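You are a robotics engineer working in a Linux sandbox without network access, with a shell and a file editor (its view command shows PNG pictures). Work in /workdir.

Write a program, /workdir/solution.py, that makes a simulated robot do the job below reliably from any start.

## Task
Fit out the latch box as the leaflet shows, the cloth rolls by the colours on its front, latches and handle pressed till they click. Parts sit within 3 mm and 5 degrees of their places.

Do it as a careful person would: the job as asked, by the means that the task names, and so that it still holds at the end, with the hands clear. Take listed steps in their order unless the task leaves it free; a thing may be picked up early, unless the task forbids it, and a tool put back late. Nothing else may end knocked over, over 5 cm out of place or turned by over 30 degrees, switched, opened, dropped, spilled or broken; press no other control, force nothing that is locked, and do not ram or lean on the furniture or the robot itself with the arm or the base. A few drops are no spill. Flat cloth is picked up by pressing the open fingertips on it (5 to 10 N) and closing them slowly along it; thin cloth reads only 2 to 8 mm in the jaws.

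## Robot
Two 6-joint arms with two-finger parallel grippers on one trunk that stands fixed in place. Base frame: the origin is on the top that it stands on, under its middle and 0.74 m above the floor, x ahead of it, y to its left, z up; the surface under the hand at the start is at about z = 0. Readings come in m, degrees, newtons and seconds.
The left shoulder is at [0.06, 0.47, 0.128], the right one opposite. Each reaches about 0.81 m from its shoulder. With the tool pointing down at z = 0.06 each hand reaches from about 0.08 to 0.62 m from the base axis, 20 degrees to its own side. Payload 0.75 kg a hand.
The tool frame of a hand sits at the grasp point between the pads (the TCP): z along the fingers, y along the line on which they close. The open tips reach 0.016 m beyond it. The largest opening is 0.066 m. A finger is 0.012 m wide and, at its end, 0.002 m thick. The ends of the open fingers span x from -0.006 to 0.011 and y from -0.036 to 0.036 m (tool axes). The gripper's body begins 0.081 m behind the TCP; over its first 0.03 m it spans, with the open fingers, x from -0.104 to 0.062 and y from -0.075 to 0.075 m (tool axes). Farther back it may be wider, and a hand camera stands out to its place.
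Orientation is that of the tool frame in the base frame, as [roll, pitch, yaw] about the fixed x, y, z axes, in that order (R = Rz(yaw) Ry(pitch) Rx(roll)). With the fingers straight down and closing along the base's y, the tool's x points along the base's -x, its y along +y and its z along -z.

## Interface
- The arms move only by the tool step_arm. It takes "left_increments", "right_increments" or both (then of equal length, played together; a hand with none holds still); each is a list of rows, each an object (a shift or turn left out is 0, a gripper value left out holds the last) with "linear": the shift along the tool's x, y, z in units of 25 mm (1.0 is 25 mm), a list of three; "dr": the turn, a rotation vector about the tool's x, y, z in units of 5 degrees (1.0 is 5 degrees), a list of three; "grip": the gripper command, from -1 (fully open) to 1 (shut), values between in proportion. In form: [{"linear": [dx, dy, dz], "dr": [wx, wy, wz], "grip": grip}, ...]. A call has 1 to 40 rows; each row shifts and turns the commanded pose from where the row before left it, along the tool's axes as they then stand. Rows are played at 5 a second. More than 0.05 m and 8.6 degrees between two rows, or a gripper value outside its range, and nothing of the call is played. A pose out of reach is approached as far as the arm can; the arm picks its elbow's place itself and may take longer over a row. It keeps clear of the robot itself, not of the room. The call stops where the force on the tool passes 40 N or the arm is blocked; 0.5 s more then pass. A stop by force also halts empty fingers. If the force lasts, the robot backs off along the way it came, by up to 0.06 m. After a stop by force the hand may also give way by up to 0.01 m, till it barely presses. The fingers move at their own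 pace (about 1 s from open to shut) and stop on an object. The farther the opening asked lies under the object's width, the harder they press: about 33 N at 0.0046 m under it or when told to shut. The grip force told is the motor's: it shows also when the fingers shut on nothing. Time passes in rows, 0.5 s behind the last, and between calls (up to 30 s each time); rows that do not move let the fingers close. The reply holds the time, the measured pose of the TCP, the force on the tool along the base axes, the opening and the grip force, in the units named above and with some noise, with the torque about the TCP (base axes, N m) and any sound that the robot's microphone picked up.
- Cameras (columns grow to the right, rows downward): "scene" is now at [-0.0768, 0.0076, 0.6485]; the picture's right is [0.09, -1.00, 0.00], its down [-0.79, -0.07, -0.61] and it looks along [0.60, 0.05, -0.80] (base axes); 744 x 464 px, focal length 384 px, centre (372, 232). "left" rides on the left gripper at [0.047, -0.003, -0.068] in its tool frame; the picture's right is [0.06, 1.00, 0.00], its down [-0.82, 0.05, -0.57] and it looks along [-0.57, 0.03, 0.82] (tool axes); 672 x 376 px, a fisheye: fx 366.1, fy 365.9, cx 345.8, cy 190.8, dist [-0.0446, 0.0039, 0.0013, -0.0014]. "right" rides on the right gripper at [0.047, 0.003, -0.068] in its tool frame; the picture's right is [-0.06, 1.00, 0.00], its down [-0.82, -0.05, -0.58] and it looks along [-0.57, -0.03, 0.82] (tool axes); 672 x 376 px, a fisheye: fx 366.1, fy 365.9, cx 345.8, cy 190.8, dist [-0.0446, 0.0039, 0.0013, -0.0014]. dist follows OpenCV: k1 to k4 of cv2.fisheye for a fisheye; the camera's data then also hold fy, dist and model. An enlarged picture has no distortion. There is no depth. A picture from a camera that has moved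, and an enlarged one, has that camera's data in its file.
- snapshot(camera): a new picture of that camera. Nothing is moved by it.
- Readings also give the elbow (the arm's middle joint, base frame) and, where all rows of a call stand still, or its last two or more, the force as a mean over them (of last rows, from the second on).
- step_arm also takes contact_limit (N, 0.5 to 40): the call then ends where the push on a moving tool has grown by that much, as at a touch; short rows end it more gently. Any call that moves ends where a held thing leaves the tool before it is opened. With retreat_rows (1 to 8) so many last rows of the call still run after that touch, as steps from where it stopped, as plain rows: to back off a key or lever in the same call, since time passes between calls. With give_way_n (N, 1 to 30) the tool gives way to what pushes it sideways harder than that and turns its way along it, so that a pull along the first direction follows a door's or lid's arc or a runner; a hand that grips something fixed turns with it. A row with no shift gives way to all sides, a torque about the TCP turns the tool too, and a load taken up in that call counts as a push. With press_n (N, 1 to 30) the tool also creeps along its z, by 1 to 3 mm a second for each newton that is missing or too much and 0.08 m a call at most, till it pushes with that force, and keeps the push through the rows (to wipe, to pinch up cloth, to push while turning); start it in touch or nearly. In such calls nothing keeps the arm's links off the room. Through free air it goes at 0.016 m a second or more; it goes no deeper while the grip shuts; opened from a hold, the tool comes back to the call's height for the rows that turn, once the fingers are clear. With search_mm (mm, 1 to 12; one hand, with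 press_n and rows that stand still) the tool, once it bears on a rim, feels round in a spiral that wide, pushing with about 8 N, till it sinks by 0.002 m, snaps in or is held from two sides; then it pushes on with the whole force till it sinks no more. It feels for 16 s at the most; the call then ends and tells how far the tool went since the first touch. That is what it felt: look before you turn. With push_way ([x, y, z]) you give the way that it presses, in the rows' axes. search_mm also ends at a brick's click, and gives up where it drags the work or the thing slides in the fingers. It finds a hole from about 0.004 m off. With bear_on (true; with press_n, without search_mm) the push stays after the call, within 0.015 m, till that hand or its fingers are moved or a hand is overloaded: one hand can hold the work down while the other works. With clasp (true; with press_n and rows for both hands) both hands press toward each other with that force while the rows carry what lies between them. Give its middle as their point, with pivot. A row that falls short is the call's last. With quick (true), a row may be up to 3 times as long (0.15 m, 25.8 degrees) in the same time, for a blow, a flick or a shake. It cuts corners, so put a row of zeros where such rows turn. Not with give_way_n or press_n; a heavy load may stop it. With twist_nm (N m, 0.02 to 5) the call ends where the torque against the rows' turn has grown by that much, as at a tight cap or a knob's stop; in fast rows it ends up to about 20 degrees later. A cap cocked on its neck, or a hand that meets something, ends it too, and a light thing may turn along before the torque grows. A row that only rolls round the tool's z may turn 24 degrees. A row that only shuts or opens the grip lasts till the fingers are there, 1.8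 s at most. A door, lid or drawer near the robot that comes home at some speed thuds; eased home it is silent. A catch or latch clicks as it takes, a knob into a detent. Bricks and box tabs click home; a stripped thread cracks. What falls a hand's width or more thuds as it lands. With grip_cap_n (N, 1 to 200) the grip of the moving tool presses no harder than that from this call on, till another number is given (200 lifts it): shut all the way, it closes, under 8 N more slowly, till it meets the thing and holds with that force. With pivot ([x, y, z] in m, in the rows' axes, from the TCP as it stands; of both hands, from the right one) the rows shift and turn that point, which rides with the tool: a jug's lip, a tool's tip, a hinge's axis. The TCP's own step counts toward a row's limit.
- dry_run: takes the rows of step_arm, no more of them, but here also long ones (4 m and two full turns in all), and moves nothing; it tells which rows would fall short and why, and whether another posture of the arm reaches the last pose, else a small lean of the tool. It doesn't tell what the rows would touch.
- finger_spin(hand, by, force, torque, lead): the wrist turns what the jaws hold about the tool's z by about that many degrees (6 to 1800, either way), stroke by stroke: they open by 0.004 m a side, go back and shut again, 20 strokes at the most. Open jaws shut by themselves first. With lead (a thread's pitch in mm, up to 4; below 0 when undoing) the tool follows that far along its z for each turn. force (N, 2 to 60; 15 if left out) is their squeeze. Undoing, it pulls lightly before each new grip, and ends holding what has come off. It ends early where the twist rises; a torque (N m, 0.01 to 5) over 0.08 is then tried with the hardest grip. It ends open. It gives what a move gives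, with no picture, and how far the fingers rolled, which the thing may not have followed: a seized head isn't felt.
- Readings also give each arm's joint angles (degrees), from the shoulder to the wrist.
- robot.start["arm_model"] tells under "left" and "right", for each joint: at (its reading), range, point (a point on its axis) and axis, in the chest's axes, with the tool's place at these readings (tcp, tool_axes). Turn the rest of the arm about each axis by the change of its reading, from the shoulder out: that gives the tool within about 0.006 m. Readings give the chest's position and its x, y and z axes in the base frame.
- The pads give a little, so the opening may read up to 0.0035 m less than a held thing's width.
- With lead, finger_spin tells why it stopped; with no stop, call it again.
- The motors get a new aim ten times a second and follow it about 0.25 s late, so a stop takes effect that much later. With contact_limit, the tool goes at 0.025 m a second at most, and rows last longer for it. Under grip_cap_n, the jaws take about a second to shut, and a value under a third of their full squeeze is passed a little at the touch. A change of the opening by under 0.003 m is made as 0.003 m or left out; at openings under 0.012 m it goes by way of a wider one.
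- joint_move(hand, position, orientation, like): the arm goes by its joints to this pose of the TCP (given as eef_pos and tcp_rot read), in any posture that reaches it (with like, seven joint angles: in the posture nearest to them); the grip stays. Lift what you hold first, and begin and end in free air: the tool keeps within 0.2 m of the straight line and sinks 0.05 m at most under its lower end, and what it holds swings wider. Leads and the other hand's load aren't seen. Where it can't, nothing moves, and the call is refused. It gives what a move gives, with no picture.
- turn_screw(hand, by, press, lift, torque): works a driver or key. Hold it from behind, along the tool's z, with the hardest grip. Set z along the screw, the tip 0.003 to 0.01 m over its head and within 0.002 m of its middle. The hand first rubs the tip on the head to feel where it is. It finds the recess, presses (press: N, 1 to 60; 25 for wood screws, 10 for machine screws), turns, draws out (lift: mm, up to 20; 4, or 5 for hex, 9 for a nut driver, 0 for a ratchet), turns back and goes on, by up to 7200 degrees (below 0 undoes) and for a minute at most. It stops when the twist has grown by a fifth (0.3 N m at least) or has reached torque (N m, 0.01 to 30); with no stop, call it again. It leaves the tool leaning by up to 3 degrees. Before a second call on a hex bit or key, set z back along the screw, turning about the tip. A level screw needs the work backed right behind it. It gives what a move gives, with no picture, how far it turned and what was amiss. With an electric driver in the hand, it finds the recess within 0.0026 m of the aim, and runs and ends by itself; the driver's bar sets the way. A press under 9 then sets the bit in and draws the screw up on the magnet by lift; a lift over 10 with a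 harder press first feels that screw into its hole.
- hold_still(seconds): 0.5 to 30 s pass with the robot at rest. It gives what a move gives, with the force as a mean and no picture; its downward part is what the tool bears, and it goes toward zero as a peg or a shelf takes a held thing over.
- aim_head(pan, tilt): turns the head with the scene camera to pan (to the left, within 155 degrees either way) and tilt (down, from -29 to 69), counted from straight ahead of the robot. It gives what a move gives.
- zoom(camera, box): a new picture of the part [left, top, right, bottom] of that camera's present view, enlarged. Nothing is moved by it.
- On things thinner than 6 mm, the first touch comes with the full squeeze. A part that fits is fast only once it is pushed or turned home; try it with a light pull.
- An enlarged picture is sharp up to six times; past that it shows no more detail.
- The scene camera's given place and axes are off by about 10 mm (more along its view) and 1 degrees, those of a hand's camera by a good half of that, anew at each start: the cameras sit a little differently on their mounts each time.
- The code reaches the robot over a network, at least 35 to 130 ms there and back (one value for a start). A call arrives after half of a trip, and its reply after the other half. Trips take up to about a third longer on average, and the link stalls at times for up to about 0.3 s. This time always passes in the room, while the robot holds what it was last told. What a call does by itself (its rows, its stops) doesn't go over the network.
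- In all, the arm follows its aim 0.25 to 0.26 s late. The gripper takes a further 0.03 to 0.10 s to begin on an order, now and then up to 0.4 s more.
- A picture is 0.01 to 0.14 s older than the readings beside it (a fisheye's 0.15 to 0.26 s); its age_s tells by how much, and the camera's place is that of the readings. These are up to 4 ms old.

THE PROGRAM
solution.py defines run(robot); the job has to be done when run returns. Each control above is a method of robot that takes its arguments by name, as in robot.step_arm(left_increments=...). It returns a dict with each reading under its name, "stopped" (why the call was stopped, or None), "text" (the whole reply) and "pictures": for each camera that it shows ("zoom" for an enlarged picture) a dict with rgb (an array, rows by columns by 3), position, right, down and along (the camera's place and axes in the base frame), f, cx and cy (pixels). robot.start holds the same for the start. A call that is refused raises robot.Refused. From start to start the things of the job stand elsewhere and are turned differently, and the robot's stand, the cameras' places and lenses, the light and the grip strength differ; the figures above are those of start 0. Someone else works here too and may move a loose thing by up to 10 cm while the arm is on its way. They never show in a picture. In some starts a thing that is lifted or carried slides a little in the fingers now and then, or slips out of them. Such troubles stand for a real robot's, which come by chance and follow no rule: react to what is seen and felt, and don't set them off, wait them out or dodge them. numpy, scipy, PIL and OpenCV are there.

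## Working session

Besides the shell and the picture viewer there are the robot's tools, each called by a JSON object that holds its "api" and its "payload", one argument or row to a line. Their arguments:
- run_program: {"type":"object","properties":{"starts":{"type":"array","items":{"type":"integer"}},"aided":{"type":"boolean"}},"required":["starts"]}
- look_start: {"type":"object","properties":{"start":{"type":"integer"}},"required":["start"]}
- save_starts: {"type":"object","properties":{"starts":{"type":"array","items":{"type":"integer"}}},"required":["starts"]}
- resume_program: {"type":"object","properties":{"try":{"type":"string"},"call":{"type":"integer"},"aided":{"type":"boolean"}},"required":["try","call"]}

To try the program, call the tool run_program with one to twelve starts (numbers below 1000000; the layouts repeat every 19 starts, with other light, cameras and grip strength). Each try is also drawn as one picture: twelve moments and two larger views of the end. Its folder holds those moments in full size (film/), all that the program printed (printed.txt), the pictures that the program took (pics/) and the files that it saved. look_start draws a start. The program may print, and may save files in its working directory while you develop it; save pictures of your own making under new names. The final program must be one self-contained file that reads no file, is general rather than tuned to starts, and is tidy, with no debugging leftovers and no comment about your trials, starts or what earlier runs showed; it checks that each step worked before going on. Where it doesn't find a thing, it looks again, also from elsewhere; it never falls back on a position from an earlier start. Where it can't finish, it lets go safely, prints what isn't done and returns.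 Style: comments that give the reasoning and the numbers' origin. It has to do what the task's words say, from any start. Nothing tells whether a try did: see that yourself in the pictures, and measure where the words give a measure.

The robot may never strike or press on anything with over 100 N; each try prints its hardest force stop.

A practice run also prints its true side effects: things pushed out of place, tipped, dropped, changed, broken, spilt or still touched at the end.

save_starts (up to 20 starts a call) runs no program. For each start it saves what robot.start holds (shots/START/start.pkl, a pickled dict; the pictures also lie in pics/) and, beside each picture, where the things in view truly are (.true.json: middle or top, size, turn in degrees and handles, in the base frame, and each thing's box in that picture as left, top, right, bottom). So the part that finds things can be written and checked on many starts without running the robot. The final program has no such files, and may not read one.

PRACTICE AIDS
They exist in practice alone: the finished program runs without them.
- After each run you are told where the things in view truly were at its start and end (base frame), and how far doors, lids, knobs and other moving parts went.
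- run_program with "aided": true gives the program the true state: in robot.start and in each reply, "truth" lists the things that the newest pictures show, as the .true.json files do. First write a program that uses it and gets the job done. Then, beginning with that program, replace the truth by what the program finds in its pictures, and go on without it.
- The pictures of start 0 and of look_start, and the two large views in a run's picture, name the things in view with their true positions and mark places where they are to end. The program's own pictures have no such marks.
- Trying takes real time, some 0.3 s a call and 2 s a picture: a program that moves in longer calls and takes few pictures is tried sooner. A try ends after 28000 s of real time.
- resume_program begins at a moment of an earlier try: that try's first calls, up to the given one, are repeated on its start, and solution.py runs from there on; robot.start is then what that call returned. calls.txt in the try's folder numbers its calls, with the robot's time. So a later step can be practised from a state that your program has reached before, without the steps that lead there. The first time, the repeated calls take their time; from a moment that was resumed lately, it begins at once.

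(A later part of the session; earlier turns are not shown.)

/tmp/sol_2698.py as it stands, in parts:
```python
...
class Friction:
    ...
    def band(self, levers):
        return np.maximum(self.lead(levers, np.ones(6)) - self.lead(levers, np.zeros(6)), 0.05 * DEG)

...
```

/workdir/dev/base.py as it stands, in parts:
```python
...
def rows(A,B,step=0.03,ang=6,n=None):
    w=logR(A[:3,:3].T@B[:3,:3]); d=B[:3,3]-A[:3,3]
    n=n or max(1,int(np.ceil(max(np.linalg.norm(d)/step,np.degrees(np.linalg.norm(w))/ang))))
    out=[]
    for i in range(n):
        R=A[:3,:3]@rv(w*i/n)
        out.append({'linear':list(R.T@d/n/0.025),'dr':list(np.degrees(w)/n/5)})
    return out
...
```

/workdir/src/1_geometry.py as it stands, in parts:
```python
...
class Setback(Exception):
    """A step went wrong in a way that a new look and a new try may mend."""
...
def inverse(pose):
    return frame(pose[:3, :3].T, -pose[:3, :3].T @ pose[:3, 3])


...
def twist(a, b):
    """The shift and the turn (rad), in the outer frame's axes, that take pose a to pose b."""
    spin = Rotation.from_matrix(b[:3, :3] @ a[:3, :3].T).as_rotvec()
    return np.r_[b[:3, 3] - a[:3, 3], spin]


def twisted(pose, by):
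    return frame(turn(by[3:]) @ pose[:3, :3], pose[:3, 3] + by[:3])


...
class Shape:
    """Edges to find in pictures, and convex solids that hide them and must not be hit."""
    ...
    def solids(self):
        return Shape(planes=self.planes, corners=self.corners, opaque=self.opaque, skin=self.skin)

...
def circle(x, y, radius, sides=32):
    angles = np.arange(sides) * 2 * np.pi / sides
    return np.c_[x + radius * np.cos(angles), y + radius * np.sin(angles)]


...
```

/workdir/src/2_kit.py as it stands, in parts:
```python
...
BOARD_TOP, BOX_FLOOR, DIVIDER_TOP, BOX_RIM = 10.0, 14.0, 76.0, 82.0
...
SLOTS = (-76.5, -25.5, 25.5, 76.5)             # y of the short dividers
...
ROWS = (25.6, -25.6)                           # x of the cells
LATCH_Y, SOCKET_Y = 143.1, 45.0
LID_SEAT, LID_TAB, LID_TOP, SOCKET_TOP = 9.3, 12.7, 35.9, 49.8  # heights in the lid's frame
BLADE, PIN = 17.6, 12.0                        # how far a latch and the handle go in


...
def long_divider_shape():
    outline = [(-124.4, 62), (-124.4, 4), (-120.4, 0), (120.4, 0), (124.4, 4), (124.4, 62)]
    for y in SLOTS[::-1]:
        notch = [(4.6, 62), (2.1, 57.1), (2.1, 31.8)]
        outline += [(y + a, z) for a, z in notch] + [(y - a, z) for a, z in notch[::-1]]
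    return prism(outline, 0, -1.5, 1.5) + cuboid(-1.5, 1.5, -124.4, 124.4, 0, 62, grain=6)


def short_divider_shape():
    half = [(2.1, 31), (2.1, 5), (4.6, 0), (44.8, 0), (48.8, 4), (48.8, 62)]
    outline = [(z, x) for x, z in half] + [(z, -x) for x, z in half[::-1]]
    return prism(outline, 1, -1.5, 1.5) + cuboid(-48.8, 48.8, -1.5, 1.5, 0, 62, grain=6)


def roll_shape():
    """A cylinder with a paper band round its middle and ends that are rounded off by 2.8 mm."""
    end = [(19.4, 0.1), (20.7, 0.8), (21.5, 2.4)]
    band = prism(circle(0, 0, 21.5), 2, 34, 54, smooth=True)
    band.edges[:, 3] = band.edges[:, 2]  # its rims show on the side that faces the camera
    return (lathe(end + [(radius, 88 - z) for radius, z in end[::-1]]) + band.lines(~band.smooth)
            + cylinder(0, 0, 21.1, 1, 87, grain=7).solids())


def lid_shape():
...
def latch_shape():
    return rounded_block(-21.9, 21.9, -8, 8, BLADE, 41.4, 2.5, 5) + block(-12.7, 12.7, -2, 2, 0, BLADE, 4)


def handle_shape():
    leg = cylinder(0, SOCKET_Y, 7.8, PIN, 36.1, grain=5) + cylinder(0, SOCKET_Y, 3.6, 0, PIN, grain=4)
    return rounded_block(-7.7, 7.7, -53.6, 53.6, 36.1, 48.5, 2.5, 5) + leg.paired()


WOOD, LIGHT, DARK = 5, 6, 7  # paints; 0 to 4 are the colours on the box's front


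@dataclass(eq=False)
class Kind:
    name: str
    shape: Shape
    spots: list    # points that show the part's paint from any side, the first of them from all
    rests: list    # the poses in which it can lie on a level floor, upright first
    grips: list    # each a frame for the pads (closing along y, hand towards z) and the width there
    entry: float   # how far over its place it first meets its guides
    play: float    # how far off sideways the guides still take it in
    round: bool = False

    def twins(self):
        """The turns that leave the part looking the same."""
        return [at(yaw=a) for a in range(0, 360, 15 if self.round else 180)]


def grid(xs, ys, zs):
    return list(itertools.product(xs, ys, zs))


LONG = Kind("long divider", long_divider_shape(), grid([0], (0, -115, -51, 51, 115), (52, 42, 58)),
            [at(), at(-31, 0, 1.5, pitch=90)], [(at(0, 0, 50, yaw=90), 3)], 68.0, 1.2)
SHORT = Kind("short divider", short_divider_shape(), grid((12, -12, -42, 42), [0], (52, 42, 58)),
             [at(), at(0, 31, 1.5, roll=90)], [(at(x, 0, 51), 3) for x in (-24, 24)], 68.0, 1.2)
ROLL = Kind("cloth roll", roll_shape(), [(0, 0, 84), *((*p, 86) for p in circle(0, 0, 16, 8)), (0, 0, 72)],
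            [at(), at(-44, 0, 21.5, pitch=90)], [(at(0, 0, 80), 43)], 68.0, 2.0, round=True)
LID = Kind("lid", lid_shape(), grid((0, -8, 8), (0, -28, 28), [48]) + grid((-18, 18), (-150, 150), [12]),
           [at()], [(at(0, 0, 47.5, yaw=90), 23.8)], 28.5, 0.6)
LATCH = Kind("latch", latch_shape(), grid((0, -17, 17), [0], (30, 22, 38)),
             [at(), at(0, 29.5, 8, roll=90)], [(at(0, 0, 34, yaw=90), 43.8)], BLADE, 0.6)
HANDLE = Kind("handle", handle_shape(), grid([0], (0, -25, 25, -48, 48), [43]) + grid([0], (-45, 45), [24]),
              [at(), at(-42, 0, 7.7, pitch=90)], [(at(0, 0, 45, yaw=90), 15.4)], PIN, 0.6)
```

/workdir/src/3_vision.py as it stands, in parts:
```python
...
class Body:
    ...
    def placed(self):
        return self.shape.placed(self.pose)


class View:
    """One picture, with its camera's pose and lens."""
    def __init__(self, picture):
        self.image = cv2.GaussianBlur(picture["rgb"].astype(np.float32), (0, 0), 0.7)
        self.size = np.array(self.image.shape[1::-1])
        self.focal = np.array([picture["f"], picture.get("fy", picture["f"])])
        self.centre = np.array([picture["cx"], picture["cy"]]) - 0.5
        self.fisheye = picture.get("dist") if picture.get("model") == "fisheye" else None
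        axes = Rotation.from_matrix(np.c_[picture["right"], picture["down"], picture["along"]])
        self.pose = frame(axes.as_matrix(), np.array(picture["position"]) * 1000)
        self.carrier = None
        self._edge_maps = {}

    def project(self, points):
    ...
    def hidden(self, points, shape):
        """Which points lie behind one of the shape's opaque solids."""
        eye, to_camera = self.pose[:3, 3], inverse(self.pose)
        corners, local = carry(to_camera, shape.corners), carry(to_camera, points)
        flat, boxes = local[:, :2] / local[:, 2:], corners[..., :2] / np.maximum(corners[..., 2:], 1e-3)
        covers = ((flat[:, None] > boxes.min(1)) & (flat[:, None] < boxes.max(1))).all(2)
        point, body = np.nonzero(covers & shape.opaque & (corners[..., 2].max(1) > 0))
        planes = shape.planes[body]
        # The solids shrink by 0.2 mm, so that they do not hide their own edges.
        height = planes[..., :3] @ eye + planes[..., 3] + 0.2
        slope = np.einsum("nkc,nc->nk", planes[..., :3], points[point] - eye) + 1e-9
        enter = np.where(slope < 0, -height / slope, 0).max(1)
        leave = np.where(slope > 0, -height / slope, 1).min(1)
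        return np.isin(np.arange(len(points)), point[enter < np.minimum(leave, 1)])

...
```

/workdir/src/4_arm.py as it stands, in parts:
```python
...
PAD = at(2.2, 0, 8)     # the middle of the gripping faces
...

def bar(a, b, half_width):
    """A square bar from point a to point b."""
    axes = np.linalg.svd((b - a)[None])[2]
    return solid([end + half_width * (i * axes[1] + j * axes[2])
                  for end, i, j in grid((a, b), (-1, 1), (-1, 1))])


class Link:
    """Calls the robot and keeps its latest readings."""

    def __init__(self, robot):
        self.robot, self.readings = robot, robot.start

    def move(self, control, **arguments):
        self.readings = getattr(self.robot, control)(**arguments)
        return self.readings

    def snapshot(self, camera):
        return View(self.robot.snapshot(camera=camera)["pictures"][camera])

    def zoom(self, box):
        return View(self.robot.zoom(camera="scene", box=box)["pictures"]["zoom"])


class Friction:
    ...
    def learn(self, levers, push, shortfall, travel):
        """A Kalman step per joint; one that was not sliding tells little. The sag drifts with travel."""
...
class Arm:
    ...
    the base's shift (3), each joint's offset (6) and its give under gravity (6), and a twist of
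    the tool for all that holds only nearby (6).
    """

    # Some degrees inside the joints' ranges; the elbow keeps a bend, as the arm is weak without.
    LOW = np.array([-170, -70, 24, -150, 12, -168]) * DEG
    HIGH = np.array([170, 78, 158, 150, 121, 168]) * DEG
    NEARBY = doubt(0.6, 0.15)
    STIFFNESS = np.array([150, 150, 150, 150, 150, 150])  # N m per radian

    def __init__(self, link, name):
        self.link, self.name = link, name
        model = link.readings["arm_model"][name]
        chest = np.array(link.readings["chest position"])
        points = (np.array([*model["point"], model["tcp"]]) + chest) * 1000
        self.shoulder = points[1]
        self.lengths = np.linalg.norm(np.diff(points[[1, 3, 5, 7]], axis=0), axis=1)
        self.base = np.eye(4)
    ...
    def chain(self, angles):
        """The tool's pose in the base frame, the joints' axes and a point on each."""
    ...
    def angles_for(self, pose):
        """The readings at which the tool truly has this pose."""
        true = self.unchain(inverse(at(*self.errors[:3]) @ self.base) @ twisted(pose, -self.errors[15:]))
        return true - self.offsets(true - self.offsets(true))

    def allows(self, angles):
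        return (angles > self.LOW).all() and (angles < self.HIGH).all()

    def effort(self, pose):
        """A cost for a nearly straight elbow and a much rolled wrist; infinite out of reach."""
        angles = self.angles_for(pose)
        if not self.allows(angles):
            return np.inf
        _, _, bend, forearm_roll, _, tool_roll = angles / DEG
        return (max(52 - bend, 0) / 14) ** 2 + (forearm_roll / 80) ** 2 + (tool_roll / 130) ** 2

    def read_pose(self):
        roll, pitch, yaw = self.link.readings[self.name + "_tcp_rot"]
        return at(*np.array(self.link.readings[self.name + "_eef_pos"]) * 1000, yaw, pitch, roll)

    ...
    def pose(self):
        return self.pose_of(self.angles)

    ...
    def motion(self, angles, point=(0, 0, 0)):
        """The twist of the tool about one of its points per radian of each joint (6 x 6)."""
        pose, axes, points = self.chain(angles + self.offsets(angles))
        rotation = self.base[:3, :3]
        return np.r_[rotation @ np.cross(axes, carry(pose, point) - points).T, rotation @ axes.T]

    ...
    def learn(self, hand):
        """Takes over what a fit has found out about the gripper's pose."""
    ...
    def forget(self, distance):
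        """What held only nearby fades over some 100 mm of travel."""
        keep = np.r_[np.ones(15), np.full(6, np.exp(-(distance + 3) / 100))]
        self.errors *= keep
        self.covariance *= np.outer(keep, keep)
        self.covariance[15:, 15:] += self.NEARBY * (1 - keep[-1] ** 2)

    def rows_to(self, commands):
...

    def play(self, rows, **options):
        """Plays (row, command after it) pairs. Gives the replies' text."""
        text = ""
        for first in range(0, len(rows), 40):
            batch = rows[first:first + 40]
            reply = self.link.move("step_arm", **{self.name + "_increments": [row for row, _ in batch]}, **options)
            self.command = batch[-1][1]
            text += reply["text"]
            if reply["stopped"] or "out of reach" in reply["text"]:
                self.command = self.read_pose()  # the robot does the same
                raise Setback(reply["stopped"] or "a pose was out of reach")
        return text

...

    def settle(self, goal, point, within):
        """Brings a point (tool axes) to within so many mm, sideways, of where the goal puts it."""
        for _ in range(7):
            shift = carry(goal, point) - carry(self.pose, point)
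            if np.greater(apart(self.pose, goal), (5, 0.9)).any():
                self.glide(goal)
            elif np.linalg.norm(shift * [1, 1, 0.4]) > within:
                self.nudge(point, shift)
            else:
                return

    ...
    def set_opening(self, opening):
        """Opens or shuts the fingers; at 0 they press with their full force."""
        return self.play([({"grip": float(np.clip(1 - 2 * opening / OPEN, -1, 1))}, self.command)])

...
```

```bash
cd /workdir; python - <<'E'
import re
def sub(f,a,b):
    s=open(f).read(); assert s.count(a)==1,(f,a,s.count(a)); open(f,'w').write(s.replace(a,b))
# ---- kit
f='src/2_kit.py'
s=open(f).read()
s=s[:s.index('WOOD, LIGHT, DARK')]+'''WOOD, LIGHT, DARK = 5, 6, 7  # paints; 0 to 4 are the colours on the box's front


@dataclass(eq=False)
class Kind:
    name: str
    shape: Shape
    spots: list    # points that show the part's paint from any side, the first of them from all
    rests: list    # the poses in which it can lie on a level floor, upright first
    grips: list    # each a frame (closing along y, hand towards z), the pads' way back, and the width
    entry: float   # how far over its place it first meets its guides
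    play: float    # how far off sideways the guides still take it in
    round: bool = False
    snaps: bool = False

    def twins(self):
        """The turns that leave the part looking the same."""
        if self.round:
            return [at(yaw=a) @ end for a in range(0, 360, 15) for end in (at(), at(z=ROLL_HEIGHT, pitch=180))]
        return [at(), at(yaw=180)]

    def apart(self, a, b):
        """The distance and the angle between two poses of the part, taken at its middle."""
        middle = at(*self.shape.corners.reshape(-1, 3).max(0) * [0, 0, 0.5])
        if self.round:
            return apart(a @ middle, b @ middle)[0], np.arccos(min(abs(a[:3, 2] @ b[:3, 2]), 1)) / DEG
        return min(apart(a @ twin @ middle, b @ middle)[::-1] for twin in self.twins())[::-1]


def grid(xs, ys, zs):
    return list(itertools.product(xs, ys, zs))


LONG = Kind("long divider", long_divider_shape(), grid([0], (0, -115, -51, 51, 115), (52, 42, 58)),
            [at(), at(-31, 0, 1.5, pitch=90)], [(at(0, 0, 50, yaw=90), 0, 3)], 68, 1.2)
SHORT = Kind("short divider", short_divider_shape(), grid((12, -12, -42, 42), [0], (52, 42, 58)),
             [at(), at(0, 31, 1.5, roll=90)], [(at(x, 0, 51), 0, 3) for x in (-24, 24)], 68, 1.2)
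ROLL = Kind("cloth roll", roll_shape(), [(0, 0, 84), *((*p, 86) for p in circle(0, 0, 16, 8)), (0, 0, 72)],
            [at(), at(-44, 0, 21.5, pitch=90)], [(at(0, 0, 80), 0, 43)], 68, 2.0, round=True)
LID = Kind("lid", lid_shape(), grid((0, -8, 8), (0, -28, 28), [48]) + grid((-18, 18), (-150, 150), [12]),
           [at()], [(at(0, 0, 47.5, yaw=90), 0, 23.8)], 28.5, 0.6)
LATCH = Kind("latch", latch_shape(), grid((0, -17, 17), [0], (30, 22, 38)),
             [at(), at(0, 29.5, 8, roll=90)], [(at(0, 0, 29.5, yaw=90), 4.5, 43.8)], 18.8, 0.6, snaps=True)
# A handle that lies on its side can only be taken by the top and the underside of its bar.
HANDLE = Kind("handle", handle_shape(), grid([0], (0, -25, 25, -48, 48), [43]) + grid([0], (-45, 45), [24]),
              [at(), at(-42, 0, 7.7, pitch=90)],
              [(at(0, 0, 42.3, yaw=90), 2.7, 15.4),
               *((at(0, 0, 42.3, yaw=-90, roll=90) @ at(yaw=a), 3, 12.4) for a in (0, 180))], 13, 0.6, snaps=True)


@dataclass(eq=False)
class Place:
    name: str
    kind: Kind
    paint: int
    pose: np.ndarray  # in the box's frame
    part: "Part" = None


def leaflet_steps():
    """The places, step by step. The short dividers go in from the far end, as seen from their stands."""
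    return [[Place("the long divider", LONG, LIGHT, at(z=BOX_FLOOR))],
            *([Place(f"short divider {k + 1}", SHORT, LIGHT, at(0, y, BOX_FLOOR))] for k, y in enumerate(SLOTS[::-1])),
            [Place(f"the {row} roll of column {5 - paint}", ROLL, paint, at(x, y, BOX_FLOOR))
             for paint, y in enumerate(COLUMNS) for row, x in zip(("back", "front"), ROWS)],
            [Place("the lid", LID, LIGHT, at(z=LID_Z))],
            [Place(f"the {side} latch", LATCH, DARK, at(0, y, LATCH_Z))
             for side, y in (("right", -LATCH_Y), ("left", LATCH_Y))],
            [Place("the handle", HANDLE, DARK, at(z=HANDLE_Z))]]


'''
s=s.replace("BLADE, PIN = 17.6, 12.0                        # how far a latch and the handle go in\n",
"BLADE, PIN, ROLL_HEIGHT = 17.6, 12.0, 88.0     # a latch's blade, the handle's pins, a roll\nLID_Z, LATCH_Z, HANDLE_Z = 74.0, 68.0, 111.0   # their heights when they are home\n")
s=s.replace("(radius, 88 - z)","(radius, ROLL_HEIGHT - z)")
open(f,'w').write(s)
# ---- vision
f='src/3_vision.py'
sub(f,"""        self.carrier = None
        self._edge_maps""","""        self.carrier = None
        self.robot = Shape()  # as it stood at the time, in the camera's axes
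        self._edge_maps""")
sub(f,'''        """Which points lie behind one of the shape's opaque solids."""
        eye, to_camera = self.pose[:3, 3], inverse(self.pose)
''','''        """Which points lie behind the robot or one of the shape's opaque solids."""
        eye, to_camera = self.pose[:3, 3], inverse(self.pose)
        shape = shape.solids() + self.robot.placed(self.pose)
''')
# ---- arm
f='src/4_arm.py'
sub(f,'''    """Calls the robot and keeps its latest readings."""

    def __init__(self, robot):
        self.robot, self.readings = robot, robot.start

    def move(self, control, **arguments):
        self.readings = getattr(self.robot, control)(**arguments)
        return self.readings

    def snapshot(self, camera):
        return View(self.robot.snapshot(camera=camera)["pictures"][camera])

    def zoom(self, box):
        return View(self.robot.zoom(camera="scene", box=box)["pictures"]["zoom"])
''','''    """Calls the robot, and keeps its latest readings and a count of the clicks it has heard."""

    def __init__(self, robot):
        self.robot, self.readings, self.clicks = robot, robot.start, 0

    def call(self, control, **arguments):
        try:
            reply = getattr(self.robot, control)(**arguments)
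        except self.robot.Refused as refusal:
            raise Setback(f"the robot refused a call: {refusal}") from refusal
        for line in reply["text"].splitlines():
            if line.startswith("heard"):
                self.clicks += line.count("snap") + line.count("click")
        return reply

    def move(self, control, **arguments):
        self.readings = self.call(control, **arguments)
        return self.readings

    def snapshot(self, camera):
        return View(self.call("snapshot", camera=camera)["pictures"][camera])

    def zoom(self, box):
        return View(self.call("zoom", camera="scene", box=box)["pictures"]["zoom"])
''')
sub(f,"    STIFFNESS = np.array([150, 150, 150, 150, 150, 150])  # N m per radian\n","    # N m per radian, read off the force that a lead gives when the fingertips press on the table.\n    STIFFNESS = np.array([130, 270, 390, 40, 90, 40])\n")
sub(f,'''        """A cost for a nearly straight elbow and a much rolled wrist; infinite out of reach."""
        angles = self.angles_for(pose)
        if not self.allows(angles):
            return np.inf
        _, _, bend, forearm_roll, _, tool_roll = angles / DEG
        return (max(52 - bend, 0) / 14) ** 2 + (forearm_roll / 80) ** 2 + (tool_roll / 130) ** 2
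''','''        """A cost for a straight elbow, a rolled wrist and a tilted tool; infinite out of reach.

        As the elbow straightens, its friction reads as a force that nears the robot's stop at 40 N.
        """
        angles = self.angles_for(pose)
        if not self.allows(angles):
            return np.inf
        _, _, bend, forearm_roll, _, tool_roll = angles / DEG
        return ((max(58 - bend, 0) / 10) ** 2 + (forearm_roll / 80) ** 2 + (tool_roll / 130) ** 2
                + (tilt(pose) / 34) ** 2)
''')
sub(f,'''def bar(a, b''','''def tilt(tool):
    """The fingers' angle from straight down, in degrees."""
    return np.arccos(np.clip(-tool[2, 2], -1, 1)) / DEG


def bar(a, b''')
s=open(f).read()
a=s.index('    def play(self'); b=s.index('    def settle(')
s=s[:a]+'''    def play(self, rows):
        """Plays (row, command after it) pairs."""
        for first in range(0, len(rows), 40):
            batch = rows[first:first + 40]
            reply = self.link.move("step_arm", **{self.name + "_increments": [row for row, _ in batch]})
            self.command = batch[-1][1]
            if reply["stopped"] or "out of reach" in reply["text"]:
                self.command = self.read_pose()  # the robot does the same
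                raise Setback(reply["stopped"] or "a pose was out of reach")

    def drive(self, path, free=True, force=0.0):
        """Moves the joints through angles, one set a row, and lets them come to rest.

        A joint slides only once its command leads by the friction's band. So a moving joint is
        pushed by the band, still for two rows while it catches up, and is then left without a
        push. `free` says that nothing touches the tool. A `force` (N) that presses the pads down
        builds up on the way and is let off in the last row.
        """
        began, path = self.pose, np.array([self.angles, *path])
        commands, pushes = [], []
        for k in range(1, len(path) + 3):
            angles = path[min(k, len(path) - 1)]
            levers = self.levers(angles)
            pushes.append(np.clip((angles - path[max(k - 3, 0)]) / (0.08 * DEG), -1, 1))
            torques = -force * min(k / (len(path) - 1), 1) * self.motion(angles, PAD[:3, 3])[2] / 1000
            lead = self.friction.lead(levers, pushes[-1]) + torques / self.STIFFNESS * (k < len(path) + 2)
            commands.append(self.chain(angles + lead)[0])
        self.play(self.rows_to(commands))
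        if free:
            self.friction.learn(levers, pushes[-3], path[-1] - self.angles, np.abs(path[-1] - path[0]).max())
        self.forget(np.dot(apart(began, self.pose), (1, 3)))

    def follow(self, poses, **options):
        self.drive([self.angles_for(pose) for pose in poses], **options)

    def glide(self, goal, step=8.0, **options):
        """A straight move at no more than `step` mm a row."""
        start = self.pose
        count = int(np.max(np.divide(apart(start, goal), (step, 3)))) + 1
        self.follow([twisted(start, twist(start, goal) * k / count) for k in range(1, count + 1)], **options)

    def nudge(self, point, shift, **options):
        """Shifts a point (tool axes) by the three big joints; the wrist moves in jerks of 0.4 degrees."""
        angles = self.angles
        change = np.r_[np.linalg.solve(self.motion(angles, point)[:3, :3], shift), 0, 0, 0]
        count = int(np.linalg.norm(shift) / 2) + 2
        self.drive(angles + np.outer(np.arange(1, count + 1) / count, change), **options)

'''+s[b:]
s=s.replace('''        return self.play([({"grip"''','''        self.play([({"grip"''')
open(f,'w').write(s)
E
grep -n "settle" -A12 src/4_arm.py | sed -n 1,16p
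```

```text
304:    def settle(self, goal, point, within):
305-        """Brings a point (tool axes) to within so many mm, sideways, of where the goal puts it."""
306-        for _ in range(7):
307-            shift = carry(goal, point) - carry(self.pose, point)
308-            if np.greater(apart(self.pose, goal), (5, 0.9)).any():
309-                self.glide(goal)
310-            elif np.linalg.norm(shift * [1, 1, 0.4]) > within:
311-                self.nudge(point, shift)
312-            else:
313-                return
314-
315-    def sweep(self, start, goal, step=22.0):
316-        """Poses on a straight line that eases in and out, turned the way the wrist allows."""
```

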